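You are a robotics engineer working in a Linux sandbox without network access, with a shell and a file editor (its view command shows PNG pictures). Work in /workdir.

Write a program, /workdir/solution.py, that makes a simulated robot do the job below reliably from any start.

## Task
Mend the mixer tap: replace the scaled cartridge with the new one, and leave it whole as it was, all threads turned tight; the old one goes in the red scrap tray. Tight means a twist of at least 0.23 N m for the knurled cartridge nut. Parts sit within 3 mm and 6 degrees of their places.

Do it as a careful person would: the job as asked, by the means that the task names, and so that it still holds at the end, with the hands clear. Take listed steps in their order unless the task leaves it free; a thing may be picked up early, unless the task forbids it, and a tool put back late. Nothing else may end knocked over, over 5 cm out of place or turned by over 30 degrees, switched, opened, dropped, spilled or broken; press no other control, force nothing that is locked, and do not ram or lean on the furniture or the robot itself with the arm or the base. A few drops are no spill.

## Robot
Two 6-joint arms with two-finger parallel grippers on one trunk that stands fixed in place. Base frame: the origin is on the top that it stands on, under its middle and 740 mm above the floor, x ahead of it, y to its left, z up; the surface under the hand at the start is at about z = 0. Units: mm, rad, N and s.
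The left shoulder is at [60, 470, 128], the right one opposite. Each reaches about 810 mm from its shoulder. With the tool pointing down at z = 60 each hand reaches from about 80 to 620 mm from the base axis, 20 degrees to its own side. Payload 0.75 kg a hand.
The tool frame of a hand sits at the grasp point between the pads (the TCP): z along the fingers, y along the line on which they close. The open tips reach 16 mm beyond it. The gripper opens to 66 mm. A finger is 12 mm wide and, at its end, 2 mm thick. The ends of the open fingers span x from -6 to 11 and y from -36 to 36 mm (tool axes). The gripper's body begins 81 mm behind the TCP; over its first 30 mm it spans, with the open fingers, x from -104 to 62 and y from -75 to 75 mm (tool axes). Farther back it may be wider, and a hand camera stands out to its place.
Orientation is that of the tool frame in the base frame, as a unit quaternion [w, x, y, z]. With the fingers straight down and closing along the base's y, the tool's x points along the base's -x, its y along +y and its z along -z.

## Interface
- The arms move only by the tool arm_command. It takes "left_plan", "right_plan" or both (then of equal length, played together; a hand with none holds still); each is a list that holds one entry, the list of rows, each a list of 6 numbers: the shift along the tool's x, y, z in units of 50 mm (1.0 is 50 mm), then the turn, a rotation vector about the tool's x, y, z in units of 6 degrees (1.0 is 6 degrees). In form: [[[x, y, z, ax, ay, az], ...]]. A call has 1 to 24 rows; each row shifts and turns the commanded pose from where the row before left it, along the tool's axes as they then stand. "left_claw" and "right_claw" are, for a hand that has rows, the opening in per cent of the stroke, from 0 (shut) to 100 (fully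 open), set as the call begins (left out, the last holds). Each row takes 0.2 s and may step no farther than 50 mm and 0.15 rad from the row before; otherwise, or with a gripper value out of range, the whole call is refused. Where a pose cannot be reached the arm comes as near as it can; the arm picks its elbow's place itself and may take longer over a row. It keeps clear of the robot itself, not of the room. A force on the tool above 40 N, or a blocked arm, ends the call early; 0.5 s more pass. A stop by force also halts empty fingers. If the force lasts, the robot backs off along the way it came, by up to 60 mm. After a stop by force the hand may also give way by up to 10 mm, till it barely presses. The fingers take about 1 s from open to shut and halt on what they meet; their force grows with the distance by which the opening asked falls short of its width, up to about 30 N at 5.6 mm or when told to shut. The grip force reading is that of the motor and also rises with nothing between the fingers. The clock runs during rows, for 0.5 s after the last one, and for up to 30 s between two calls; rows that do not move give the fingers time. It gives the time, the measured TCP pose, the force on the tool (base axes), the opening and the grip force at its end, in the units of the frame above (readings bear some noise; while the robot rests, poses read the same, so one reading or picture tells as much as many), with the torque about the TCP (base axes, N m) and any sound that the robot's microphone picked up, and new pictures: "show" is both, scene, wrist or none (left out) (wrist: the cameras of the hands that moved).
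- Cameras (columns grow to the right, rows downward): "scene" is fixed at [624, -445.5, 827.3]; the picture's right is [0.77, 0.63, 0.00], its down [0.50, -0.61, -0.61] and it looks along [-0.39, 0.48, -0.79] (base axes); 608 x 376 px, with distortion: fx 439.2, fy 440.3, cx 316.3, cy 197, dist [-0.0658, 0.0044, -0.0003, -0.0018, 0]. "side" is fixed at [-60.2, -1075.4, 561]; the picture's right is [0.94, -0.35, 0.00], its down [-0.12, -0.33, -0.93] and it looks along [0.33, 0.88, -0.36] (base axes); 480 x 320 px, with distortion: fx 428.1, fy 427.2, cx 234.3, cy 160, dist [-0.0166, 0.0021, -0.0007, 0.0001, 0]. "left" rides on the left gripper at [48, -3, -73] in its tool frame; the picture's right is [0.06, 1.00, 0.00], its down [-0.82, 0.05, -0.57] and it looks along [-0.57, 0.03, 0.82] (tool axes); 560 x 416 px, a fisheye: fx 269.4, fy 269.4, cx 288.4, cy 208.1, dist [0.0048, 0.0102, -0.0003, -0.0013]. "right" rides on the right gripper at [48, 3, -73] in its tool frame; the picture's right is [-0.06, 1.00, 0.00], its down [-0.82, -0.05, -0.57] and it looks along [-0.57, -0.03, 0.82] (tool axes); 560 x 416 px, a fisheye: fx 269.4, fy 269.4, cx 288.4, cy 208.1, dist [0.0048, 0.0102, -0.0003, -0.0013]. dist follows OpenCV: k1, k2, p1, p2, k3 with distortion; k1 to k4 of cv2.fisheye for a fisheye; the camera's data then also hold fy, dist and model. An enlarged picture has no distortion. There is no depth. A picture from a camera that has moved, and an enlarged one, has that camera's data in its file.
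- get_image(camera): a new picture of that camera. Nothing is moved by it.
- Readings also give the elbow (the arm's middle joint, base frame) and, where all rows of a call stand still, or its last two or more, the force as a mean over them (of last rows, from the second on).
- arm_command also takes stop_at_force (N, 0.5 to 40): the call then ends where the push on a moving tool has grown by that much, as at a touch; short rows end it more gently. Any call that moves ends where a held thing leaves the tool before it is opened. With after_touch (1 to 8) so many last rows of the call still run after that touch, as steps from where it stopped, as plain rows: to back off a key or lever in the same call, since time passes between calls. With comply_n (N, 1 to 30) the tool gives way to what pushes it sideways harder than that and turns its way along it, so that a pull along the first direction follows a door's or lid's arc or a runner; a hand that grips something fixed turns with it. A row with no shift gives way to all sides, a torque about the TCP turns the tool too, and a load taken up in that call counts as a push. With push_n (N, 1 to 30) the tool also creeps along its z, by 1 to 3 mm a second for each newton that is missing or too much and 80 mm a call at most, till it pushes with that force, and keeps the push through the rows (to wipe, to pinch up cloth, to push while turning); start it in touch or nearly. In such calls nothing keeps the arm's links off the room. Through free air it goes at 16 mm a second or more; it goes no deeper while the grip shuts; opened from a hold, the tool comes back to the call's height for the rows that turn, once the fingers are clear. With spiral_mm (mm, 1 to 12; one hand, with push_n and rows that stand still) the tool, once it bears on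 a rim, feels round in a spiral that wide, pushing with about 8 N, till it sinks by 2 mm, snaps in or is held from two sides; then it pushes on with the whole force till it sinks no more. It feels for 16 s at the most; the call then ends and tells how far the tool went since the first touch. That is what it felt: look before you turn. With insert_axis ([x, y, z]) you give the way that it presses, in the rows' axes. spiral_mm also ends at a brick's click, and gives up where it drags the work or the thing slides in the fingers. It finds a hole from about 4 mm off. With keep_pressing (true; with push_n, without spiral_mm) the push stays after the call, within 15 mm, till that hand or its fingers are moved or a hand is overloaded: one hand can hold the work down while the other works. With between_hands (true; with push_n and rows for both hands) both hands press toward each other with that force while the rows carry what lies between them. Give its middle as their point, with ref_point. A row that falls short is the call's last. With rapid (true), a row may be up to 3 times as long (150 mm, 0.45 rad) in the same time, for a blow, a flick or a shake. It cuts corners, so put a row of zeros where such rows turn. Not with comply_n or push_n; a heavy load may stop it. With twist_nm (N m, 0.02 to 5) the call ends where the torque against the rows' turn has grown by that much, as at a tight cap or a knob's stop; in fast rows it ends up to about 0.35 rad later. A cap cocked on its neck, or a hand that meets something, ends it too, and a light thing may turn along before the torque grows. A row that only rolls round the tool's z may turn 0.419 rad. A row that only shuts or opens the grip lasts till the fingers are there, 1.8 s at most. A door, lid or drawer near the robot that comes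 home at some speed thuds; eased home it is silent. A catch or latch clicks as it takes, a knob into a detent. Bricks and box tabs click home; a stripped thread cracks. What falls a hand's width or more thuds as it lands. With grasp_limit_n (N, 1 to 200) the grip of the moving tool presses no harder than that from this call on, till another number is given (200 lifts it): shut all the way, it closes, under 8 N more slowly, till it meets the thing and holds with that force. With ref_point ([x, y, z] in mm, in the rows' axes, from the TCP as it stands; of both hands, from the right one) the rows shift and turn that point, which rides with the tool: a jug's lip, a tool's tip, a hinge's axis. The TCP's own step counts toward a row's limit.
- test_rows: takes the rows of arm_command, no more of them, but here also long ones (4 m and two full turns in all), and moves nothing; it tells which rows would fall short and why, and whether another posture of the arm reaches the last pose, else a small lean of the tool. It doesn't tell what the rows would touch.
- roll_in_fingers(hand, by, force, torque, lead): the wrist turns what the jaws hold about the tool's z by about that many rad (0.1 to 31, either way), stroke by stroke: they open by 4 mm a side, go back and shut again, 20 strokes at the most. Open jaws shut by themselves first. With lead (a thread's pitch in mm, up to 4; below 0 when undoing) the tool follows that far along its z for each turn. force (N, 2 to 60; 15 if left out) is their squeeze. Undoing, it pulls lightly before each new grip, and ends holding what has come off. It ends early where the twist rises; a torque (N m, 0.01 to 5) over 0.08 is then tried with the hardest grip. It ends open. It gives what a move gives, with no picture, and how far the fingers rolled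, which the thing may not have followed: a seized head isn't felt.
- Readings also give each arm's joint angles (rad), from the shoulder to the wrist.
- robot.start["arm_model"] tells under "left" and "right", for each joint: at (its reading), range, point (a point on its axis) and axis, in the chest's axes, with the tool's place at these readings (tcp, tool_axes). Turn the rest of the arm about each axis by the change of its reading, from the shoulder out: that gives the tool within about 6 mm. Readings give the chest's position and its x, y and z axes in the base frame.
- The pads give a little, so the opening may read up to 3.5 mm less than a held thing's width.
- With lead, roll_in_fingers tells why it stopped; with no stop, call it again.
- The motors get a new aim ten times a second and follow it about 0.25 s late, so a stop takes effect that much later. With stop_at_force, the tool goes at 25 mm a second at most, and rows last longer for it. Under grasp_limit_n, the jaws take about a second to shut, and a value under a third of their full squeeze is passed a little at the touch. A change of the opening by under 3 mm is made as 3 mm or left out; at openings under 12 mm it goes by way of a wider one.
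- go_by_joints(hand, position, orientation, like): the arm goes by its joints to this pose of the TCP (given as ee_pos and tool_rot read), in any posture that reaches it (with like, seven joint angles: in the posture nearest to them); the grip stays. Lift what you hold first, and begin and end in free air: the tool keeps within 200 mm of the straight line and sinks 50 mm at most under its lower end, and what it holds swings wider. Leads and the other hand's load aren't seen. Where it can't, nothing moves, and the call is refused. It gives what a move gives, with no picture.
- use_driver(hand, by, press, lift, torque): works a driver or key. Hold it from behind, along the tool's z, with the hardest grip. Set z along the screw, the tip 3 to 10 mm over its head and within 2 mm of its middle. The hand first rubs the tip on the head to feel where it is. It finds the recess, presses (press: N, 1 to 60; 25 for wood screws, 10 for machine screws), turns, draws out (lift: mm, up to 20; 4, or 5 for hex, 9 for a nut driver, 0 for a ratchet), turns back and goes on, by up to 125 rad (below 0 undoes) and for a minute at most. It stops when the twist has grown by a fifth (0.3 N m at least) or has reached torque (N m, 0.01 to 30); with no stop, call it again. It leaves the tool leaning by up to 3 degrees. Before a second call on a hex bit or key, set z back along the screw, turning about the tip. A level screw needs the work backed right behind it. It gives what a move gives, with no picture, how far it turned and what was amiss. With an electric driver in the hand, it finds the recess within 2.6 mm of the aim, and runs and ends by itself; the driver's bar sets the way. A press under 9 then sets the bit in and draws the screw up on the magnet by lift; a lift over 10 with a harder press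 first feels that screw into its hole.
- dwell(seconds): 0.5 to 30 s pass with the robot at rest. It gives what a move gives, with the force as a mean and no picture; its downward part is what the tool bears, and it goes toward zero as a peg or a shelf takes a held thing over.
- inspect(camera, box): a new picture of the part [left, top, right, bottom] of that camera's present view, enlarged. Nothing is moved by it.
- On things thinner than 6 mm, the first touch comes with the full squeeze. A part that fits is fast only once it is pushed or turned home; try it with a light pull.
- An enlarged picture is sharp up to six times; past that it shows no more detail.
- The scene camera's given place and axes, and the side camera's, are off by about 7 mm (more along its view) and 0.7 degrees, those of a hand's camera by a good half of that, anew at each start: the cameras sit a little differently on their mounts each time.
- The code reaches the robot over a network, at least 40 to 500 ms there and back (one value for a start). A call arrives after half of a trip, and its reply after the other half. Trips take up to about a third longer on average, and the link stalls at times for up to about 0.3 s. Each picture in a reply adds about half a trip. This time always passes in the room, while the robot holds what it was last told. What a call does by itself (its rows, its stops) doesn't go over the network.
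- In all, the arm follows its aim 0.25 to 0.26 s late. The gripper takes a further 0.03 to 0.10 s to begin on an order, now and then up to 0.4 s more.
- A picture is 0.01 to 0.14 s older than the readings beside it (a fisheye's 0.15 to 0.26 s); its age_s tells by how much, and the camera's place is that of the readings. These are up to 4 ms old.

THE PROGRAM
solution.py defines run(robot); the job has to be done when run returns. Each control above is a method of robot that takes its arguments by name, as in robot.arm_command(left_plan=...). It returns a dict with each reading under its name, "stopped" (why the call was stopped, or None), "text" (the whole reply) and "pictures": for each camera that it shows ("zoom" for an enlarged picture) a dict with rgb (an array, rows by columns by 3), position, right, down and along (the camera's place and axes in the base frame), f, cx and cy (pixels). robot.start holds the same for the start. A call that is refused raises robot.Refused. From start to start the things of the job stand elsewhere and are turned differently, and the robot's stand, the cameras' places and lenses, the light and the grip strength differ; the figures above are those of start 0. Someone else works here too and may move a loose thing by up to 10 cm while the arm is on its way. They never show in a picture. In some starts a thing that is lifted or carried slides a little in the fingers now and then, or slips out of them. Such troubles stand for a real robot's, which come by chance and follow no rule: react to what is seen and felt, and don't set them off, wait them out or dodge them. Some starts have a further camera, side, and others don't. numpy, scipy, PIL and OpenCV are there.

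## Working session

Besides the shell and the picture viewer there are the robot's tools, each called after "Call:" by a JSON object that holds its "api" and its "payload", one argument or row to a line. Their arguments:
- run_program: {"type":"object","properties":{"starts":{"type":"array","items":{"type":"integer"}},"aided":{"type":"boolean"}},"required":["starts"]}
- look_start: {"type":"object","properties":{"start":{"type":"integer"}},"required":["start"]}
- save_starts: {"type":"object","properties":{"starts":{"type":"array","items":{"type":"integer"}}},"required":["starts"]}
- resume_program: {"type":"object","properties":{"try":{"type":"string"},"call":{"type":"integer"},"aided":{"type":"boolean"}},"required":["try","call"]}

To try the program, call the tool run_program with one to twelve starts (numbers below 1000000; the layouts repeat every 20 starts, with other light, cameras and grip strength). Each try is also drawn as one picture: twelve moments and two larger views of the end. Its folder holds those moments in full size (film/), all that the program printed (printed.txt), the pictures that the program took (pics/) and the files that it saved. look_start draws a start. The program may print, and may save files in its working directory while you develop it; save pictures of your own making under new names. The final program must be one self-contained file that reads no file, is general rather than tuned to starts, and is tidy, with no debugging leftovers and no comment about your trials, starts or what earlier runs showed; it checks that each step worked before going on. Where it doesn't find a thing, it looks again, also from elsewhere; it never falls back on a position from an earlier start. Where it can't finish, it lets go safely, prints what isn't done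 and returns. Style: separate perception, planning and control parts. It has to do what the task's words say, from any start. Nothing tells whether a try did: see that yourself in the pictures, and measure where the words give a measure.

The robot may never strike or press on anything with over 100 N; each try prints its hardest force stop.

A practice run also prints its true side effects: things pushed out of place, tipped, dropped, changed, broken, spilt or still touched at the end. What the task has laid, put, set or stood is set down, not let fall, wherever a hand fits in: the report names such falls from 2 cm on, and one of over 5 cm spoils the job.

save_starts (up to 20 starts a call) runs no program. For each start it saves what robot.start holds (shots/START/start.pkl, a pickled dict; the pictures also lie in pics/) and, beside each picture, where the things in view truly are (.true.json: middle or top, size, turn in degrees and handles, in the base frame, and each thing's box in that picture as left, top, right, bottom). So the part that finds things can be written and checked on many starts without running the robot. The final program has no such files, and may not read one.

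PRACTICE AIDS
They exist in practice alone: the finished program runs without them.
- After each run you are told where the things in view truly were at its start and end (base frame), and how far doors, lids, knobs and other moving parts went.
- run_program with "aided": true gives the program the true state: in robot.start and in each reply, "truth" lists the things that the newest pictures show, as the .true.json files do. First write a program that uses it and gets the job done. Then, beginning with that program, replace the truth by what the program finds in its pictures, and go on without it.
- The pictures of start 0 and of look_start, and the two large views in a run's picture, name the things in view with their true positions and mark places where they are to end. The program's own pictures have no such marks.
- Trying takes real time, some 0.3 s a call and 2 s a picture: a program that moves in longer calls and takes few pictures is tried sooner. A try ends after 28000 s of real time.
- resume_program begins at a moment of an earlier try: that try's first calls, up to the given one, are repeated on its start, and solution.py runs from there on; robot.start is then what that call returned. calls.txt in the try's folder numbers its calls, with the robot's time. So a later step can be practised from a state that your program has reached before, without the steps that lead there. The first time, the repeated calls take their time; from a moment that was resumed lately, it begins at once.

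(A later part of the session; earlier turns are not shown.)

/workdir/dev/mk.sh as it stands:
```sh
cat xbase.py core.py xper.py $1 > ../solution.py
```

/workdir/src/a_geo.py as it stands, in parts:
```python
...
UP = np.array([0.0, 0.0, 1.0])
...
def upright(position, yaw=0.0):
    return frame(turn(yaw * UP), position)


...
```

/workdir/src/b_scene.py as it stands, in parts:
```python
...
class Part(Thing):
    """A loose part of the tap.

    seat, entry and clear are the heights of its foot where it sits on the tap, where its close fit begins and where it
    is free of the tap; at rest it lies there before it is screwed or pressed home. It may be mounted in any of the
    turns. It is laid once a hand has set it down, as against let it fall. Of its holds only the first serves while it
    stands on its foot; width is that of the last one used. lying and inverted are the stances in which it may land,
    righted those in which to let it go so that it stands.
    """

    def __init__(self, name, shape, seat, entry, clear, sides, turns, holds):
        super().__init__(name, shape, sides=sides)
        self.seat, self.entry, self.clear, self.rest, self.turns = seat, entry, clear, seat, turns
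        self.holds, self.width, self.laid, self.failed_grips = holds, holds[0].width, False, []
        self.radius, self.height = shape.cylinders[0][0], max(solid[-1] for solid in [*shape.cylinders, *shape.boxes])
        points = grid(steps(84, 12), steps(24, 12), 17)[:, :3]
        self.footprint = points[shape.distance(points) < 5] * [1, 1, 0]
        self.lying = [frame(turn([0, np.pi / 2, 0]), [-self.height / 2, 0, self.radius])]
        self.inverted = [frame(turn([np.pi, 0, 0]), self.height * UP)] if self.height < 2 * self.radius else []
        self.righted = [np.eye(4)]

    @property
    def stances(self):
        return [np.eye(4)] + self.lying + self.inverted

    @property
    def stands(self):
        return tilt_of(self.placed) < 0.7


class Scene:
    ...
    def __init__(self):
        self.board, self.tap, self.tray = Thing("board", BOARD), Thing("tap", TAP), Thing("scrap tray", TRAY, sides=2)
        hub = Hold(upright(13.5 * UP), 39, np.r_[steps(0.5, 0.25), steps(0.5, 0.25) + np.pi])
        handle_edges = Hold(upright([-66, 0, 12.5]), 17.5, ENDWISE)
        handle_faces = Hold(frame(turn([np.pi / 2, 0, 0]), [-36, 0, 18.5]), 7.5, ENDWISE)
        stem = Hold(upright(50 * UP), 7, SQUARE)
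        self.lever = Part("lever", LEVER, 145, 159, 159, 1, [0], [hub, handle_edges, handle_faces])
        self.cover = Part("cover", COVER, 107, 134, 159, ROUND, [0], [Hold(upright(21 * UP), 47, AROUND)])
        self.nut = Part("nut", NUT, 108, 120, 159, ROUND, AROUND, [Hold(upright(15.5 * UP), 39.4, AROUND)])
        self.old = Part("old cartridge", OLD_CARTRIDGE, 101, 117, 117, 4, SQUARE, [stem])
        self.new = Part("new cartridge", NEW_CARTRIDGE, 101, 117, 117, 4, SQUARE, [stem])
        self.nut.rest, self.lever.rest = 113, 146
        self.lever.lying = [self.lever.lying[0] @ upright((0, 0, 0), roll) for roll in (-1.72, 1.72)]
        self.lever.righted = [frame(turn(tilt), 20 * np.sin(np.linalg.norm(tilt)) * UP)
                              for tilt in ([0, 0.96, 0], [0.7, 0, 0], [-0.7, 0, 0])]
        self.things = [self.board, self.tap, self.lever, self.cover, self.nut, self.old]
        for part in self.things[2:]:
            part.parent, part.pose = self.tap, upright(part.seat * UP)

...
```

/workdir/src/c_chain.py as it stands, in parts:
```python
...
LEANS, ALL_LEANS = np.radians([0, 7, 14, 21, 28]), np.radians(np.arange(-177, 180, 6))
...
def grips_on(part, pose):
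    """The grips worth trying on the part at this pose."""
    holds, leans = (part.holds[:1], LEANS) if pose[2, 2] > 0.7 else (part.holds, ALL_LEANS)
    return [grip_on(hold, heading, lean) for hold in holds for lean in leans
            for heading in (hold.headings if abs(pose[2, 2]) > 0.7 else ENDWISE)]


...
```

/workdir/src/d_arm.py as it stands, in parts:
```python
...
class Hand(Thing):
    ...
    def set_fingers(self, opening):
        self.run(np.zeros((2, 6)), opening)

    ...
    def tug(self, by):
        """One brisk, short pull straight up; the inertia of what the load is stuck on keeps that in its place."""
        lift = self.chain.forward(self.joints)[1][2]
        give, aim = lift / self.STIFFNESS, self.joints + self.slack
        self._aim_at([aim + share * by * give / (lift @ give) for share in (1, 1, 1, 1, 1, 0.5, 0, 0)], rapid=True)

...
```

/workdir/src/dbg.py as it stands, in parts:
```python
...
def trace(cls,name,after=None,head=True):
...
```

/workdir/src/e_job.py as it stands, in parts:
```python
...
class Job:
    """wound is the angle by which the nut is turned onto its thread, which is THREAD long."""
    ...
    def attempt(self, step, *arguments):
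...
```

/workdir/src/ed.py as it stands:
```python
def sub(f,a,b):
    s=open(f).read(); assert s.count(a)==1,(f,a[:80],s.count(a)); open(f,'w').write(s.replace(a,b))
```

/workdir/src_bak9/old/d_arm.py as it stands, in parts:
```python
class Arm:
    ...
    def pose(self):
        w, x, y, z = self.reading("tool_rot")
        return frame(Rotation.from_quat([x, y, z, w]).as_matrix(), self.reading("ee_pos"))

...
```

```bash
cd /workdir && cp final_v9.py solution.py && cd src && sed -n 1,60p b_shapes.py && sed -n 60,260p c_chain.py
```

```text
# ----------------------------------------------------------------------------------------------------------------------
# Perception: the things of the job, and finding them
# ----------------------------------------------------------------------------------------------------------------------

BOARD_TOP, TRAY_FLOOR, BLOCK_TOP = 9.0, 4.0, 44.0
BOARD = Shape(boxes=[(79, 91, -156, -144, 9, 22)],
              edges=[(rectangle(-147, 127, -327, 327, 8, 6), wood_outside)])
TAP = Shape(cylinders=[(27, 44, 47.8), (24, 44, 106.3), (16, 106, 116.9)],
            boxes=[(-55, 55, -75, 75, 9, 17), (-40, 40, -56, 56, 17, 44), (-114, 0, -15, 15, 62, 100),
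                   (40, 58, -22, 22, 17, 38)],
            edges=[(rectangle(-40, 40, -56, 56, 44, 2), warm_inside), (ring(27, 47.8), any_step),
                   (ring(24, 106.3), any_step), (ring(16, 116.9), any_step), (ring(13.9, 116.9), any_step)],
            walls=[(24, 55, 105, any_step)], tint=warm_inside)
TRAY = Shape(boxes=[(-42, -38, -55, 55, 0, 22), (38, 42, -55, 55, 0, 22),
                    (-42, 42, -55, -51, 0, 22), (-42, 42, 51, 55, 0, 22)],
             edges=[(line(a + (22,), b + (22,), 3), red_inside) for a, b in
                    (((-42, -44), (-42, 44)), ((-31, 55), (31, 55)), ((42, 44), (42, -44)), ((31, -55), (-31, -55)))],
             tint=red_inside)
NUT = Shape(cylinders=[(20, 0, 26)],
            edges=[(ring(20.3, 0.5, 2.5), any_step), (ring(19.9, 26), any_step), (ring(10.4, 26.1), any_step)],
            underside=[ring(16.9, 0)], walls=[(20.4, 2, 24, any_step)], tint=gold_inside)
COVER = Shape(cylinders=[(24, 0, 18), (22.8, 0, 31.3), (10.9, 0, 33.7)],
              edges=[(ring(24, 0.2, 2.5), any_step), (ring(22.8, 31.3), any_step), (ring(10.9, 33.7, 1), any_step)],
              underside=[ring(21.9, 0)], walls=[(24, 1, 16, any_step)])
LEVER = Shape(cylinders=[(20, 0.4, 20), (18, 0.4, 22)],
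              boxes=[(-78, -10, -9, 9, 16, 20), (-78, -10, -6.5, 6.5, 15, 22)],
              edges=[(ring(19.9, 0.4, 2.5), any_step), (ring(20, 20), any_step), (ring(18, 22), any_step),
                     (line((-75, 6.5, 22), (-22, 6.5, 22)), any_step),
                     (line((-22, -6.5, 22), (-75, -6.5, 22)), any_step)],
              marks=[(ring(2, 22.3, 0.6, -12, 3), red_inside), (ring(2, 22.3, 0.6, -12, -3), blue_inside)],
              underside=[rectangle(-4.3, 4.3, -4.3, 4.3, 0.4, 1),
                         line((-75, 6.5, 15), (-22, 6.5, 15)), line((-22, -6.5, 15), (-75, -6.5, 15))],
              walls=[(20, 2, 19, any_step)])


def cartridge(body, tint):
    corners = [(x, y) for x in (-3.9, 3.9) for y in (-3.9, 3.9)]
    return Shape(cylinders=[(12.5, 1, 29.8), (9.3, 29, 36.8)], boxes=[(-4, 4, -4, 4, 36, 57)],
                 edges=[(ring(12.5, 1, 1), body), (ring(12.5, 29.8, 1), any_step), (ring(9.3, 36.8, 1), any_step),
                        (rectangle(-4, 4, -4, 4, 57, 0.65), any_step)],
                 underside=[line(corner + (40,), corner + (56,), 1) for corner in corners],
                 walls=[(12.5, 2, 29, body)], tint=tint)


NEW_CARTRIDGE, OLD_CARTRIDGE = cartridge(blue_inside, blue_inside), cartridge(any_step, warm_inside)

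# The outline of one finger from the middle of its inner face, in the tool's frame.
FINGER = np.array([(9.44, -0.06, 16.59), (-1.54, -0.09, 16.63), (-25.49, 6.65, -49.78), (-27, 7, -62), (11, 60, -70),
                   (29, 60, -55), (21, 27, -40), (18.38, 24.64, -34.38), (8.83, 2.42, 15.03)])


def finger_outlines(opening):
    outline = FINGER + [0, opening / 2, 0]
    return outline, outline * [1, -1, 1]


def find_mount(view, nominal, opening):
    """Where the camera truly sits on its hand, from the fingers in its picture; None if they cannot be made out."""
    edges = []
        joints, cost = None, 0.0
        for pose in poses:
            joints, miss = self.solve(pose, joints)
            cost += 20 * miss + 30 * max(0, 0.85 - joints[2]) + 40 * max(0, abs(joints[5]) - 2.6) + 0.2 * abs(joints[5])
        return cost


# The tool's pose in a part's frame, and the part's width between the pads.
Grip = namedtuple("Grip", "pose width")

PADS = np.array([3.0, 0.0, 9.0])
LEANS, ALL_LEANS = np.radians([0, 7, 14, 21, 28]), np.radians(np.arange(-177, 180, 6))
HOVER, ROOM = 55.0, 15.0
GRIPPER = np.concatenate([grid(np.linspace(-104, 62, 9), np.linspace(-75, 75, 8), [-81, -111]),
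                          grid(steps(22, 22) + 50, steps(22, 22), -62),
                          grid(steps(45, 45), steps(45, 45), [-140, -180, -220])])[:, :3]
JAW = np.concatenate([grid(np.linspace(x0, x1, 3), np.linspace(y0, y1, 3), z)[:, :3] for x0, x1, y0, y1, z in
                      [*np.linspace((-2, 10, 0, 3, 16), (-20, 19, 5, 25, -34), 5),
                       (-24, 24, 6, 38, -45), (-27, 29, 7, 50, -55)]])


def hand_points(opening):
    """Points on the outside of a hand, in its tool frame."""
    jaw = JAW + [0, opening / 2, 0]
    return np.concatenate([GRIPPER, jaw, jaw * [1, -1, 1]])


def opening_for(width):
    return min(66.0, width + 25)


def grip_on(hold, heading, lean, pads=PADS):
    return Grip(hold.pose @ pointing_down((0, 0, 0), heading, lean) @ frame(position=-pads), hold.width)


def grips_on(part, pose):
    """The grips worth trying on the part at this pose."""
    holds, leans = (part.holds[:1], LEANS) if pose[2, 2] > 0.7 else (part.holds, ALL_LEANS)
    return [grip_on(hold, heading, lean) for hold in holds for lean in leans
            for heading in (hold.headings if abs(pose[2, 2]) > 0.7 else ENDWISE)]


def resting(part):
    """The part's pose for gripping: without a slight tilt, likely a fault of measuring, or a roll as it lies."""
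    pose = part.placed
    if abs(pose[2, 2]) < 0.7 and part.sides > 1:
        return pose @ upright((0, 0, 0), np.arctan2(-pose[2, 1], -pose[2, 0]))
    return upright(pose[:3, 3], yaw_of(pose)) if tilt_of(pose) < 0.12 else pose


def lift_from(part, holder, scene):
    """How far the part is raised from the holder, and how far over it a hand begins its approach."""
    return max(40.0, part.clear + 12 - part.seat) if holder is scene.tap else HOVER


def clearance(points, things):
    return min((thing.shape.distance(carry(inverse(thing.placed), points)).min() for thing in things), default=np.inf)


def stance_cost(scene, hand, part, holder, pose, grip):
    """A cost for having the hand at this grip with the part at the pose."""
    tool = pose @ grip.pose
    body = carry(tool, GRIPPER)
    if tool[2, 2] > 0 or body[:, 2].min() < BOARD_TOP + 6:
        return np.inf
    others = [thing for thing in scene.things
              if thing is not part and not (holder is scene.tap and scene.tap in (thing, thing.parent))]
    points, lift = carry(tool, hand_points(opening_for(grip.width))), lift_from(part, holder, scene)
    if clearance(points + lift * UP, others) < 6:
        return np.inf
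    room = min(clearance(points + rise * UP, others) for rise in (0, lift / 3, 2 * lift / 3))
    crowding = 3 * max(0.0, ROOM - room) + 20 * max(0.0, 3 - room)
    floor = scene.floor(pose[:3, 3] * [1, 1, 0])
    lowness = max(0.0, BOARD_TOP + 20 - body[:, 2].min()) + 20 * max(0.0, floor - 1 - points[:, 2].min())
    astride_edge = 50 * (len({scene.floor(tip) for tip in points[points[:, 2] < BOARD_TOP + 4]}) > 1)
    toward_leaflet = sum(max(0.0, (some[:, 0] - 130 - 0.4 * some[:, 2]).max()) for some in (body, points))
    return crowding + lowness + astride_edge + toward_leaflet + hand.chain.strain([raised(tool, lift), tool])


def plan_place(scene, hand, part, grip, places):
    """The cheapest of the places, each a holder and a pose in its frame, for this grip; with its cost."""
    costs = [stance_cost(scene, hand, part, holder, holder.placed @ pose, grip) for holder, pose in places]
    return min(zip(costs, places), key=lambda option: option[0], default=(np.inf, None))


def plan_grip(scene, hands, part, pose, places, limit=200.0):
    """The hand and the grip with which the part is best taken from the pose to one of the places, if there is one."""
    options = []
    for hand, grip in itertools.product(hands, grips_on(part, pose)):
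        tool = pose @ grip.pose
        cost = 12 * (np.pi - tilt_of(tool)) + hand.parked + stance_cost(scene, hand, part, part.parent, pose, grip)
        for failed in part.failed_grips:
            cost += 40 * max(0, 1 - np.linalg.norm(gap(tool, failed) / np.repeat([30, 0.6], 3)))
        options.append((cost, hand, grip))
    best = (limit, None)
    for cost, hand, grip in sorted(options, key=lambda option: option[0]):
        if cost < best[0]:
            best = min(best, (cost + plan_place(scene, hand, part, grip, places)[0], (hand, grip)), key=lambda b: b[0])
    return best[1]


def plan_spots(scene, hands, part, stances, room=65):
    """Free places on the board for the part in these stances, one for each hand that has a good one in easy reach."""
    others, options = [thing for thing in scene.things if thing is not part], []
    spots = grid(steps(100, 20), steps(300, 20), BOARD_TOP)[:, :3]
    from_tap = np.linalg.norm(spots[:, :2] - scene.tap.pose[:2, 3], axis=1)
    costs = 0.02 * np.abs(spots[:, 1]) + (90 + room - from_tap).clip(0)
    for i, spot in enumerate(spots):
        points = part.footprint + spot
        beyond = np.maximum(np.abs(points[:, 0] + 15) - 110, np.abs(points[:, 1]) - 305).max()
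        costs[i] += 2 * max(0, beyond) + 0.02 * max(0, room - clearance(points + 17 * UP, others)) ** 2
    for hand in hands:
        reach = np.linalg.norm(spots[:, :2] - hand.chain.points[0, :2], axis=1)
        total = costs + 0.3 * (np.abs(reach - 370) - 110).clip(0)
        options.append((total.min(), spots[total.argmin()]))
    best = min(cost for cost, _ in options)
    return [(scene.board, upright(spot) @ stance) for cost, spot in options if cost < best + 20 for stance in stances]


def turned(stances, yaws=AROUND):
    return [upright((0, 0, 0), yaw) @ stance for stance in stances for yaw in yaws]


def plan_stand_up(scene, hands, part, limit):
    """The places to take a fallen part to next: upright if the cost limit allows, else in a stance on the way there."""
    def spots(stances):
        return [place for hand in hands for place in plan_spots(scene, [hand], part, turned(stances), 110)]

    def feasible(pose, places, limit):
        return plan_grip(scene, hands, part, pose, places, limit) is not None

    places, pose = spots(part.righted), resting(part)
    if feasible(pose, places, limit):
        return places
    inverted = pose[2, 2] < -0.7
    stances = part.inverted if inverted and part is scene.lever else part.lying
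    easy = [(holder, between) for holder, between in spots(stances) if feasible(between, places, limit - 25)]
    if not inverted or part is scene.lever:
        return easy
    places = [(holder, lying @ upright((0, 0, 0), roll)) for holder, lying in easy for roll in AROUND[:6]]
    if feasible(pose, places, limit):
        return places
    return [(holder, between) for holder, between in spots(part.inverted)
            if not easy or min(np.hypot(*gap(between, lying)[:2]) for _, lying in easy) < part.height]


def plan_view(hand, point, height=200):
    """A pose within easy reach from which the hand's camera has a free view of the point on the table."""
    shoulder = hand.chain.points[0, :2]
    way = point[:2] - shoulder
    reach = np.clip(np.linalg.norm(way), 330, 720 - height)
    lean = np.arctan2(np.linalg.norm(way) - reach, height).clip(-0.4, 0.6)
    return pointing_down([*(shoulder + reach * unit(way)), height], np.arctan2(way[1], way[0]), lean)


def plan_path(scene, hand, goal):
    """Joint angles, a short step apart, that take the hand to the goal over the things in its way."""
    start, (end, miss) = hand.joints, hand.chain.solve(goal)
    if miss > 8:
        raise Trouble(f"the {hand.name} cannot reach its goal")
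    points, others = hand.outline(), [thing for thing in scene.things if thing is not hand.load]

    def room(path):
        swept = np.concatenate([carry(hand.chain.forward(joints)[0], points) for joints in path])
        return min(clearance(swept, others), swept[:, 2].min() - BOARD_TOP)

    least, options = min(4, room([start]) - 1), []
    needed = max(least, min(ROOM, room([start]) - 1, room([end]) - 1))
    for height in (0, max(hand.pose[2, 3], goal[2, 3]), 160, 190, 215, 240):
        lifted = [hand.chain.solve(raised(pose, max(0, height - pose[2, 3])), joints)[0]
                  for pose, joints in ((hand.pose, start), (goal, end))]
        corners, path = [start, *lifted, end], []
        for a, b in zip(corners, corners[1:]):
            length = np.abs(b - a) @ [450, 450, 350, 180, 180, 0]
            count = int(np.ceil(max(length / 25, np.abs(b - a).sum() / 0.11) - 0.05))
            path += list(np.linspace(a, b, count + 1)[1:])
        options.append((room(path + [end]), path))
        if options[-1][0] >= needed:
            return path
    best, path = max(options, key=lambda option: option[0])
    if best < least:
        raise Trouble(f"the {hand.name} has no free way to its goal")
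    return path
```

```bash
cd /workdir/src && cat mk.sh; ls | tr '\n' ' '; echo; tail -12 dbg.py; tail -25 ../runs/058_start144/solution.py; cat ed.py; grep -n "grips_on\|grip_on" *.py | grep -v "^[tx][0-9]"
```

```text
cd /workdir/src; cat a_geo.py b_see.py b_shapes.py b_scene.py c_chain.py d_arm.py e_job.py $@ > ../solution.py; python3 -c "import ast;ast.parse(open('../solution.py').read())"
a_geo.py b_scene.py b_see.py b_shapes.py c_chain.py crop.py d_arm.py dbg.py e_job.py ed.py fo.py k1.py k2.py k3.py k4.py lg.py mk.sh mx.sh my.sh old rep.py sh.py t1.py t10.py t11.py t12.py t13.py t14.py t15.py t16.py t17.py t18.py t19.py t2.py t20.py t21.py t22.py t23.py t24.py t25.py t26.py t27.py t28.py t29.py t3.py t30.py t31.py t32.py t33.py t34.py t35.py t36.py t37.py t38.py t39.py t4.py t40.py t41.py t42.py t5.py t6.py t7.py t8.py t9.py t_lib.py tr.py tt.sh x1.py x10.py x11.py x12.py x13.py x2.py x20.py x3.py x4.py x5.py x6.py x8.py x9.py 
_init=Job.__init__
def init(s,robot): _init(s,robot); JOB[0]=s
Job.__init__=init
_print=print
def print(*a): ev('PRINT '+' '.join(map(str,a))); _print(len(LOG)-1,*a)
_run=run
def run(robot):
    try: _run(Spy(robot))
    except Exception: print(traceback.format_exc()[-1500:])
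    finally:
        open('trace.txt','w').write('\n'.join('%d %s'%e[:2] for e in EV)+'\n'); pickle.dump((LOG,EV),open('log.pkl','wb'))
        _print('calls',len(LOG),'pics',sum(1 for l in LOG if l[2].get('pictures')),'clock',[l[2]['clock'] for l in LOG if 'clock' in l[2]][-1],'real %.0f cpu %.0f'%(time.time()-T0,time.process_time()))
    p=t.pose; r=_measure(s,c,v,t,*a,**k); ev('measure %s %.2f %s d%s'%(t.name,r,where(t),gap(t.pose,p)*[1,1,1,57,57,57])+(' inhand %s'%carry(t.pose,t.holds[0].pose[:3,3]) if isinstance(t.parent,Hand) else '')); return r
Scene.measure=measure
_locate=Scene.locate
def locate(s,c,v,*a,**k):
    p=c.parent.pose; r=_locate(s,c,v,*a,**k); ev('locate %s b %.2f/%d t %.2f/%d d%s tap %s %.1f'%('W' if v[0].fisheye else 'z',*r[s.board],*r[s.tap],gap(c.parent.pose,p)*[1,1,1,57,57,57],s.tap.pose[:2,3],57.3*yaw_of(s.tap.pose))); return r
Scene.locate=locate
_creep,_follow,TRACK=Hand.creep,Hand.follow,[]
def follow(s,*a,**k): r=_follow(s,*a,**k); TRACK.append(((s.load or s).placed,s.push)); return r
def creep(s,goal,*a,**k):
    TRACK[:]=[((s.load or s).placed,s.push)]; r='exc'
    try: r=_creep(s,goal,*a,**k); return r
    finally: ev('creep %s %s: '%(goal[:3,3],r)+' '.join('%.1f/%.0f/%.1f%s'%(np.hypot(*g[:2]),-g[2],57*np.linalg.norm(g[3:]),'[F%.0f]'%f if abs(f)>9 else '') for g,f in((gap(goal,p),f) for p,f in TRACK)))
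Hand.creep,Hand.follow=creep,follow
_init=Job.__init__
def init(s,robot): _init(s,robot); JOB[0]=s
Job.__init__=init
_print=print
def print(*a): ev('PRINT '+' '.join(map(str,a))); _print(len(LOG)-1,*a)
_run=run
def run(robot):
    try: _run(Spy(robot))
    except Exception: print(traceback.format_exc()[-1500:])
    finally:
        open('trace.txt','w').write('\n'.join('%d %s'%e[:2] for e in EV)+'\n'); pickle.dump((LOG,EV),open('log.pkl','wb'))
        _print('calls',len(LOG),'pics',sum(1 for l in LOG if l[2].get('pictures')),'clock',[l[2]['clock'] for l in LOG if 'clock' in l[2]][-1],'real %.0f cpu %.0f'%(time.time()-T0,time.process_time()))
def sub(f,a,b):
    s=open(f).read(); assert s.count(a)==1,(f,a[:80],s.count(a)); open(f,'w').write(s.replace(a,b))
c_chain.py:91:def grip_on(hold, heading, lean, pads=PADS):
c_chain.py:95:def grips_on(part, pose):
c_chain.py:98:    return [grip_on(hold, heading, lean) for hold in holds for lean in leans
c_chain.py:148:    for hand, grip in itertools.product(hands, grips_on(part, pose)):
e_job.py:307:        grip = grip_on(nut.holds[0], heading, 0, np.array([offset, 0, PADS[2]]))
k4.py:10:                g=grip_on(p,hd,lean); c=stance_cost(sc,h,p,None,p.placed,g)
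```

```bash
cd /workdir/src && python - <<'E'
from ed import sub
sub('b_scene.py','''    turns. It is laid once a hand has set it down, as against let it fall. Of its holds only the first serves while it
    stands on its foot; width is that of the last one used. lying and inverted are the stances in which it may land,
    righted those in which to let it go so that it stands.
''','''    turns. It is laid once a hand has set it down, as against let it fall. Of its holds only the first serves while it
    stands on its foot, and pull while it sits on the tap; width is that of the last one used. lying and inverted are
    the stances in which it may land, righted those in which to let it go so that it stands.
''')
sub('b_scene.py','''        self.holds, self.width, self.laid, self.failed_grips = holds, holds[0].width, False, []
''','''        self.holds, self.pull, self.width, self.laid, self.failed_grips = holds, holds[0], holds[0].width, False, []
''')
sub('b_scene.py','''        self.nut.rest, self.lever.rest = 113, 146
''','''        self.nut.rest, self.lever.rest = 113, 146
        self.lever.pull = hub._replace(pose=upright(9.5 * UP))  # the pads need most of the hub to hold against its snap
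''')
sub('c_chain.py','''def grips_on(part, pose):
    """The grips worth trying on the part at this pose."""
    holds, leans = (part.holds[:1], LEANS) if pose[2, 2] > 0.7 else (part.holds, ALL_LEANS)
''','''def grips_on(scene, part, pose):
    """The grips worth trying on the part at this pose."""
    from_above = part.pull if part.parent is scene.tap else part.holds[0]
    holds, leans = ([from_above], LEANS) if pose[2, 2] > 0.7 else (part.holds, ALL_LEANS)
''')
sub('c_chain.py','grips_on(part, pose)):','grips_on(scene, part, pose)):')
E
cat > lv.py <<'E'
def _short(s):
    sc=s.scene
    for st in [(s.survey,),(s.calibrate,),(s.find,sc.tray),(s.find,sc.new),(s.take_off,sc.lever)]: s.attempt(*st)
Job.run=_short
E
cat > lvrep.sh <<'E'
for d in /workdir/runs/0$1_*; do n=$(grep -n "tug(" $d/trace.txt | tail -1 | cut -d: -f1); [ -z "$n" ] && { echo "$(basename $d) no tug"; continue; }; c=$(grep -c "tug(" $d/trace.txt); g=$(head -$n $d/trace.txt | grep "set_fingers(0)" | tail -1 | tr -s ' ' | sed 's/.*-> //'); m=$(tail -n +$n $d/trace.txt | grep "measure lever.*inhand" | head -1 | tr -s ' ' | sed 's/.*measure lever //; s/\[[^]]*\] y[-0-9]* //'); k=$(tail -n +$n $d/trace.txt | grep -B1 "set_fingers(64" | head -1 | tr -s ' ' | sed 's/.*\] \([TF]\)/\1/' | awk '{print $1,$NF}'); echo "$(basename $d | sed s/_start/_/) n$c $g | $m | $k"; done | cut -c1-150
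E
awk 'length>120' a_geo.py b_*.py c_chain.py d_arm.py e_job.py; sh mk.sh dbg.py lv.py; tail -5 ../solution.py
```

```text
        _print('calls',len(LOG),'pics',sum(1 for l in LOG if l[2].get('pictures')),'clock',[l[2]['clock'] for l in LOG if 'clock' in l[2]][-1],'real %.0f cpu %.0f'%(time.time()-T0,time.process_time()))
def _short(s):
    sc=s.scene
    for st in [(s.survey,),(s.calibrate,),(s.find,sc.tray),(s.find,sc.new),(s.take_off,sc.lever)]: s.attempt(*st)
Job.run=_short
```

Call:
{"api": "run_program", "payload": {
  "starts": [139,168,171,176,205,214,215,126,132,145,201,208],
  "aided": true
}}

```text
start 139: the program ran to its end; ended at 137 s after 84 calls; force stops 1, the hardest at 40 N; side effects: none; picture: runs/072_start139/film.png
truly, at the start (base frame, mm): new cartridge middle [372.0, 190.0, 38.0], turned 88.0 degrees; cartridge cover middle [370.0, -20.0, 124.0], turned -90.0 degrees; mixer lever middle [341.0, -20.0, 156.0], turned -90.0 degrees; mixer scrap top [305.0, -225.0, 13.0], turned -90.0 degrees; basin mixer tap middle [342.0, -20.0, 63.0], turned -90.0 degrees; red scrap tray middle [305.0, -225.0, 20.0], turned -90.0 degrees; grey work board middle [360.0, -20.0, 11.0], turned -90.0 degrees; tap leaflet middle [633.0, -36.0, 133.0], turned -91.0 degrees
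truly, at the end (base frame, mm): new cartridge middle [372.0, 190.0, 38.0], turned 88.0 degrees; cartridge cover middle [378.0, -23.0, 124.0], turned -96.0 degrees; mixer lever middle [301.0, 261.0, 20.0], turned -91.0 degrees; scaled cartridge middle [377.0, -24.0, 130.0], turned -93.0 degrees; mixer scrap top [305.0, -225.0, 13.0], turned -90.0 degrees; basin mixer tap middle [349.0, -23.0, 63.0], turned -93.0 degrees; grey work board middle [360.0, -20.0, 11.0], turned -90.0 degrees; red scrap tray middle [305.0, -225.0, 20.0], turned -90.0 degrees; tap leaflet middle [633.0, -36.0, 133.0], turned -91.0 degrees
42 Trouble: the lever does not come free
calls 85 pics 18 clock 136.5 real 217 cpu 15

start 168: the program ran to its end; ended at 201 s after 82 calls; force stops 0; side effects: none; picture: runs/072_start168/film.png
truly, at the start (base frame, mm): new cartridge middle [403.0, 228.0, 38.0], turned 4.0 degrees; cartridge cover middle [370.0, 30.0, 124.0], turned -90.0 degrees; mixer lever middle [341.0, 30.0, 156.0], turned -90.0 degrees; mixer scrap top [305.0, -175.0, 13.0], turned -90.0 degrees; basin mixer tap middle [342.0, 30.0, 63.0], turned -90.0 degrees; red scrap tray middle [305.0, -175.0, 20.0], turned -90.0 degrees; grey work board middle [360.0, 30.0, 11.0], turned -90.0 degrees; tap leaflet middle [646.0, 16.0, 133.0], turned -89.0 degrees
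truly, at the end (base frame, mm): new cartridge middle [403.0, 228.0, 38.0], turned 4.0 degrees; cartridge cover middle [371.0, 29.0, 124.0], turned -90.0 degrees; mixer lever middle [301.0, 290.0, 20.0], turned -90.0 degrees; scaled cartridge middle [370.0, 30.0, 130.0], turned -90.0 degrees; mixer scrap top [305.0, -175.0, 13.0], turned -90.0 degrees; basin mixer tap middle [342.0, 30.0, 63.0], turned -90.0 degrees; grey work board middle [360.0, 30.0, 11.0], turned -90.0 degrees; red scrap tray middle [305.0, -175.0, 20.0], turned -90.0 degrees; tap leaflet middle [646.0, 16.0, 133.0], turned -89.0 degrees
calls 83 pics 21 clock 200.9 real 270 cpu 19

start 171: the program ran to its end; ended at 190 s after 90 calls; force stops 2, the hardest at 40 N; side effects: none; picture: runs/072_start171/film.png
truly, at the start (base frame, mm): new cartridge middle [207.0, 204.0, 38.0], turned -143.0 degrees; cartridge cover middle [220.0, -20.0, 124.0], turned -90.0 degrees; mixer lever middle [191.0, -20.0, 156.0], turned -90.0 degrees; mixer scrap top [155.0, -225.0, 13.0], turned -90.0 degrees; basin mixer tap middle [192.0, -20.0, 63.0], turned -90.0 degrees; grey work board middle [210.0, -20.0, 11.0], turned -90.0 degrees; tap leaflet middle [487.0, -27.0, 133.0], turned -87.0 degrees; red scrap tray middle [155.0, -225.0, 20.0], turned -90.0 degrees
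truly, at the end (base frame, mm): new cartridge middle [207.0, 204.0, 38.0], turned -143.0 degrees; cartridge cover middle [226.0, -23.0, 124.0], turned -91.0 degrees; mixer lever middle [231.0, 139.0, 20.0], turned -91.0 degrees; scaled cartridge middle [226.0, -24.0, 130.0], turned -91.0 degrees; mixer scrap top [155.0, -225.0, 13.0], turned -90.0 degrees; basin mixer tap middle [198.0, -23.0, 63.0], turned -91.0 degrees; grey work board middle [210.0, -20.0, 11.0], turned -90.0 degrees; tap leaflet middle [487.0, -27.0, 133.0], turned -87.0 degrees; red scrap tray middle [155.0, -225.0, 20.0], turned -90.0 degrees
52 Trouble: the lever does not come free
calls 91 pics 26 clock 189.2 real 296 cpu 24

start 176: the program ran to its end; ended at 192 s after 86 calls; force stops 0; side effects: none; picture: runs/072_start176/film.png
truly, at the start (base frame, mm): new cartridge middle [317.0, 202.0, 38.0], turned -78.0 degrees; cartridge cover middle [320.0, 30.0, 124.0], turned -90.0 degrees; mixer lever middle [291.0, 30.0, 156.0], turned -90.0 degrees; mixer scrap top [255.0, -175.0, 13.0], turned -90.0 degrees; basin mixer tap middle [292.0, 30.0, 63.0], turned -90.0 degrees; red scrap tray middle [255.0, -175.0, 20.0], turned -90.0 degrees; grey work board middle [310.0, 30.0, 11.0], turned -90.0 degrees; tap leaflet middle [591.0, 32.0, 133.0], turned -90.0 degrees
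truly, at the end (base frame, mm): new cartridge middle [317.0, 202.0, 38.0], turned -78.0 degrees; cartridge cover middle [320.0, 29.0, 124.0], turned -90.0 degrees; mixer lever middle [328.0, 291.0, 20.0], turned -90.0 degrees; scaled cartridge middle [320.0, 30.0, 130.0], turned -90.0 degrees; mixer scrap top [255.0, -175.0, 13.0], turned -90.0 degrees; basin mixer tap middle [292.0, 30.0, 63.0], turned -90.0 degrees; grey work board middle [310.0, 30.0, 11.0], turned -90.0 degrees; tap leaflet middle [591.0, 32.0, 133.0], turned -90.0 degrees; red scrap tray middle [255.0, -175.0, 20.0], turned -90.0 degrees
calls 87 pics 25 clock 191.8 real 285 cpu 26

start 205: the program ran to its end; ended at 197 s after 89 calls; force stops 0; side effects: none; picture: runs/072_start205/film.png
truly, at the start (base frame, mm): new cartridge middle [262.0, 220.0, 38.0], turned -61.0 degrees; cartridge cover middle [320.0, 30.0, 124.0], turned -90.0 degrees; mixer lever middle [291.0, 30.0, 156.0], turned -90.0 degrees; mixer scrap top [255.0, -175.0, 13.0], turned -90.0 degrees; basin mixer tap middle [292.0, 30.0, 63.0], turned -90.0 degrees; red scrap tray middle [255.0, -175.0, 20.0], turned -90.0 degrees; grey work board middle [310.0, 30.0, 11.0], turned -90.0 degrees; tap leaflet middle [574.0, -16.0, 133.0], turned -87.0 degrees
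truly, at the end (base frame, mm): new cartridge middle [262.0, 220.0, 38.0], turned -61.0 degrees; cartridge cover middle [320.0, 30.0, 124.0], turned -90.0 degrees; mixer lever middle [350.0, 292.0, 20.0], turned -91.0 degrees; scaled cartridge middle [320.0, 30.0, 130.0], turned -90.0 degrees; mixer scrap top [255.0, -175.0, 13.0], turned -90.0 degrees; basin mixer tap middle [292.0, 30.0, 63.0], turned -90.0 degrees; grey work board middle [310.0, 30.0, 11.0], turned -90.0 degrees; tap leaflet middle [574.0, -16.0, 133.0], turned -87.0 degrees; red scrap tray middle [255.0, -175.0, 20.0], turned -90.0 degrees
calls 90 pics 25 clock 196.4 real 306 cpu 24

start 214: the program ran to its end; ended at 139 s after 69 calls; force stops 0; side effects: none; picture: runs/072_start214/film.png
truly, at the start (base frame, mm): new cartridge middle [196.0, 178.0, 38.0], turned -100.0 degrees; cartridge cover middle [220.0, -20.0, 124.0], turned -90.0 degrees; mixer lever middle [191.0, -20.0, 156.0], turned -90.0 degrees; mixer scrap top [155.0, -225.0, 13.0], turned -90.0 degrees; basin mixer tap middle [192.0, -20.0, 63.0], turned -90.0 degrees; tap leaflet middle [481.0, 21.0, 133.0], turned -91.0 degrees; grey work board middle [210.0, -20.0, 11.0], turned -90.0 degrees; red scrap tray middle [155.0, -225.0, 20.0], turned -90.0 degrees
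truly, at the end (base frame, mm): new cartridge middle [196.0, 178.0, 38.0], turned -100.0 degrees; cartridge cover middle [220.0, -21.0, 124.0], turned -90.0 degrees; mixer lever middle [249.0, 263.0, 20.0], turned -90.0 degrees; scaled cartridge middle [220.0, -20.0, 130.0], turned -90.0 degrees; mixer scrap top [155.0, -225.0, 13.0], turned -90.0 degrees; basin mixer tap middle [192.0, -20.0, 63.0], turned -90.0 degrees; grey work board middle [210.0, -20.0, 11.0], turned -90.0 degrees; tap leaflet middle [481.0, 21.0, 133.0], turned -91.0 degrees; red scrap tray middle [155.0, -225.0, 20.0], turned -90.0 degrees
calls 70 pics 21 clock 139.2 real 225 cpu 26

start 215: the program ran to its end; ended at 152 s after 76 calls; force stops 0; side effects: none; picture: runs/072_start215/film.png
truly, at the start (base frame, mm): new cartridge middle [415.0, -1.0, 38.0], turned 121.0 degrees; cartridge cover middle [320.0, 30.0, 124.0], turned -90.0 degrees; mixer lever middle [291.0, 30.0, 156.0], turned -90.0 degrees; mixer scrap top [255.0, -175.0, 13.0], turned -90.0 degrees; basin mixer tap middle [292.0, 30.0, 63.0], turned -90.0 degrees; red scrap tray middle [255.0, -175.0, 20.0], turned -90.0 degrees; grey work board middle [310.0, 30.0, 11.0], turned -90.0 degrees; tap leaflet middle [585.0, 49.0, 133.0], turned -92.0 degrees
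truly, at the end (base frame, mm): new cartridge middle [415.0, -1.0, 38.0], turned 121.0 degrees; cartridge cover middle [321.0, 30.0, 124.0], turned -91.0 degrees; mixer lever middle [250.0, 210.0, 20.0], turned -90.0 degrees; scaled cartridge middle [320.0, 30.0, 130.0], turned -90.0 degrees; mixer scrap top [255.0, -175.0, 13.0], turned -90.0 degrees; basin mixer tap middle [292.0, 30.0, 63.0], turned -90.0 degrees; grey work board middle [310.0, 30.0, 11.0], turned -90.0 degrees; tap leaflet middle [585.0, 49.0, 133.0], turned -92.0 degrees; red scrap tray middle [255.0, -175.0, 20.0], turned -90.0 degrees
calls 77 pics 21 clock 151.3 real 233 cpu 21

start 126: the program ran to its end; ended at 192 s after 84 calls; force stops 0; side effects: none; picture: runs/072_start126/film.png
truly, at the start (base frame, mm): new cartridge middle [312.0, 222.0, 38.0], turned 139.0 degrees; cartridge cover middle [320.0, 30.0, 124.0], turned -90.0 degrees; mixer lever middle [291.0, 30.0, 156.0], turned -90.0 degrees; mixer scrap top [255.0, -175.0, 13.0], turned -90.0 degrees; basin mixer tap middle [292.0, 30.0, 63.0], turned -90.0 degrees; red scrap tray middle [255.0, -175.0, 20.0], turned -90.0 degrees; grey work board middle [310.0, 30.0, 11.0], turned -90.0 degrees; tap leaflet middle [587.0, -52.0, 133.0], turned -87.0 degrees
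truly, at the end (base frame, mm): new cartridge middle [312.0, 222.0, 38.0], turned 139.0 degrees; cartridge cover middle [320.0, 30.0, 124.0], turned -90.0 degrees; mixer lever middle [351.0, 313.0, 20.0], turned -90.0 degrees; scaled cartridge middle [320.0, 30.0, 130.0], turned -90.0 degrees; mixer scrap top [255.0, -175.0, 13.0], turned -90.0 degrees; basin mixer tap middle [292.0, 30.0, 63.0], turned -90.0 degrees; grey work board middle [310.0, 30.0, 11.0], turned -90.0 degrees; red scrap tray middle [255.0, -175.0, 20.0], turned -90.0 degrees; tap leaflet middle [587.0, -52.0, 133.0], turned -87.0 degrees
calls 85 pics 24 clock 191.6 real 289 cpu 26

start 132: the program ran to its end; ended at 185 s after 83 calls; force stops 0; side effects: none; picture: runs/072_start132/film.png
truly, at the start (base frame, mm): new cartridge middle [375.0, 217.0, 38.0], turned 170.0 degrees; cartridge cover middle [320.0, 30.0, 124.0], turned -90.0 degrees; mixer lever middle [291.0, 30.0, 156.0], turned -90.0 degrees; mixer scrap top [255.0, -175.0, 13.0], turned -90.0 degrees; basin mixer tap middle [292.0, 30.0, 63.0], turned -90.0 degrees; red scrap tray middle [255.0, -175.0, 20.0], turned -90.0 degrees; grey work board middle [310.0, 30.0, 11.0], turned -90.0 degrees; tap leaflet middle [578.0, 24.0, 133.0], turned -89.0 degrees
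truly, at the end (base frame, mm): new cartridge middle [375.0, 217.0, 38.0], turned 170.0 degrees; cartridge cover middle [321.0, 31.0, 124.0], turned -86.0 degrees; mixer lever middle [250.0, 190.0, 20.0], turned -90.0 degrees; scaled cartridge middle [321.0, 30.0, 130.0], turned -91.0 degrees; mixer scrap top [255.0, -175.0, 13.0], turned -90.0 degrees; basin mixer tap middle [293.0, 30.0, 63.0], turned -91.0 degrees; grey work board middle [310.0, 30.0, 11.0], turned -90.0 degrees; tap leaflet middle [578.0, 24.0, 133.0], turned -89.0 degrees; red scrap tray middle [255.0, -175.0, 20.0], turned -90.0 degrees
calls 84 pics 22 clock 184.8 real 262 cpu 20

start 145: the program ran to its end; ended at 193 s after 86 calls; force stops 0; side effects: none; picture: runs/072_start145/film.png
truly, at the start (base frame, mm): new cartridge middle [262.0, 220.0, 38.0], turned -61.0 degrees; cartridge cover middle [320.0, 30.0, 124.0], turned -90.0 degrees; mixer lever middle [291.0, 30.0, 156.0], turned -90.0 degrees; mixer scrap top [255.0, -175.0, 13.0], turned -90.0 degrees; basin mixer tap middle [292.0, 30.0, 63.0], turned -90.0 degrees; red scrap tray middle [255.0, -175.0, 20.0], turned -90.0 degrees; grey work board middle [310.0, 30.0, 11.0], turned -90.0 degrees; tap leaflet middle [574.0, -16.0, 133.0], turned -87.0 degrees
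truly, at the end (base frame, mm): new cartridge middle [262.0, 220.0, 38.0], turned -61.0 degrees; cartridge cover middle [320.0, 30.0, 124.0], turned -90.0 degrees; mixer lever middle [349.0, 291.0, 20.0], turned -90.0 degrees; scaled cartridge middle [320.0, 30.0, 130.0], turned -90.0 degrees; mixer scrap top [255.0, -175.0, 13.0], turned -90.0 degrees; basin mixer tap middle [292.0, 30.0, 63.0], turned -90.0 degrees; grey work board middle [310.0, 30.0, 11.0], turned -90.0 degrees; tap leaflet middle [574.0, -16.0, 133.0], turned -87.0 degrees; red scrap tray middle [255.0, -175.0, 20.0], turned -90.0 degrees
calls 87 pics 26 clock 193.2 real 280 cpu 29

start 201: the program ran to its end; ended at 162 s after 80 calls; force stops 0; side effects: none; picture: runs/072_start201/film.png
truly, at the start (base frame, mm): new cartridge middle [359.0, 194.0, 38.0], turned -32.0 degrees; cartridge cover middle [320.0, 30.0, 124.0], turned -90.0 degrees; mixer lever middle [291.0, 30.0, 156.0], turned -90.0 degrees; mixer scrap top [255.0, -175.0, 13.0], turned -90.0 degrees; basin mixer tap middle [292.0, 30.0, 63.0], turned -90.0 degrees; red scrap tray middle [255.0, -175.0, 20.0], turned -90.0 degrees; grey work board middle [310.0, 30.0, 11.0], turned -90.0 degrees; tap leaflet middle [579.0, -10.0, 133.0], turned -90.0 degrees
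truly, at the end (base frame, mm): new cartridge middle [359.0, 194.0, 38.0], turned -32.0 degrees; cartridge cover middle [322.0, 30.0, 124.0], turned -93.0 degrees; mixer lever middle [250.0, 251.0, 20.0], turned -90.0 degrees; scaled cartridge middle [322.0, 30.0, 130.0], turned -91.0 degrees; mixer scrap top [255.0, -175.0, 13.0], turned -90.0 degrees; basin mixer tap middle [293.0, 30.0, 63.0], turned -91.0 degrees; grey work board middle [310.0, 30.0, 11.0], turned -90.0 degrees; red scrap tray middle [255.0, -175.0, 20.0], turned -90.0 degrees; tap leaflet middle [579.0, -10.0, 133.0], turned -90.0 degrees
calls 81 pics 26 clock 161.5 real 258 cpu 29

start 208: the program ran to its end; ended at 217 s after 94 calls; force stops 0; side effects: none; picture: runs/072_start208/film.png
truly, at the start (base frame, mm): new cartridge middle [403.0, 228.0, 38.0], turned 4.0 degrees; cartridge cover middle [370.0, 30.0, 124.0], turned -90.0 degrees; mixer lever middle [341.0, 30.0, 156.0], turned -90.0 degrees; mixer scrap top [305.0, -175.0, 13.0], turned -90.0 degrees; basin mixer tap middle [342.0, 30.0, 63.0], turned -90.0 degrees; red scrap tray middle [305.0, -175.0, 20.0], turned -90.0 degrees; grey work board middle [360.0, 30.0, 11.0], turned -90.0 degrees; tap leaflet middle [646.0, 16.0, 133.0], turned -89.0 degrees
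truly, at the end (base frame, mm): new cartridge middle [403.0, 228.0, 38.0], turned 4.0 degrees; cartridge cover middle [371.0, 31.0, 124.0], turned -92.0 degrees; mixer lever middle [300.0, 291.0, 20.0], turned -91.0 degrees; scaled cartridge middle [371.0, 30.0, 130.0], turned -91.0 degrees; mixer scrap top [305.0, -175.0, 13.0], turned -90.0 degrees; basin mixer tap middle [342.0, 31.0, 63.0], turned -91.0 degrees; grey work board middle [360.0, 30.0, 11.0], turned -90.0 degrees; red scrap tray middle [305.0, -175.0, 20.0], turned -90.0 degrees; tap leaflet middle [646.0, 16.0, 133.0], turned -89.0 degrees
calls 95 pics 28 clock 216.3 real 323 cpu 30
```

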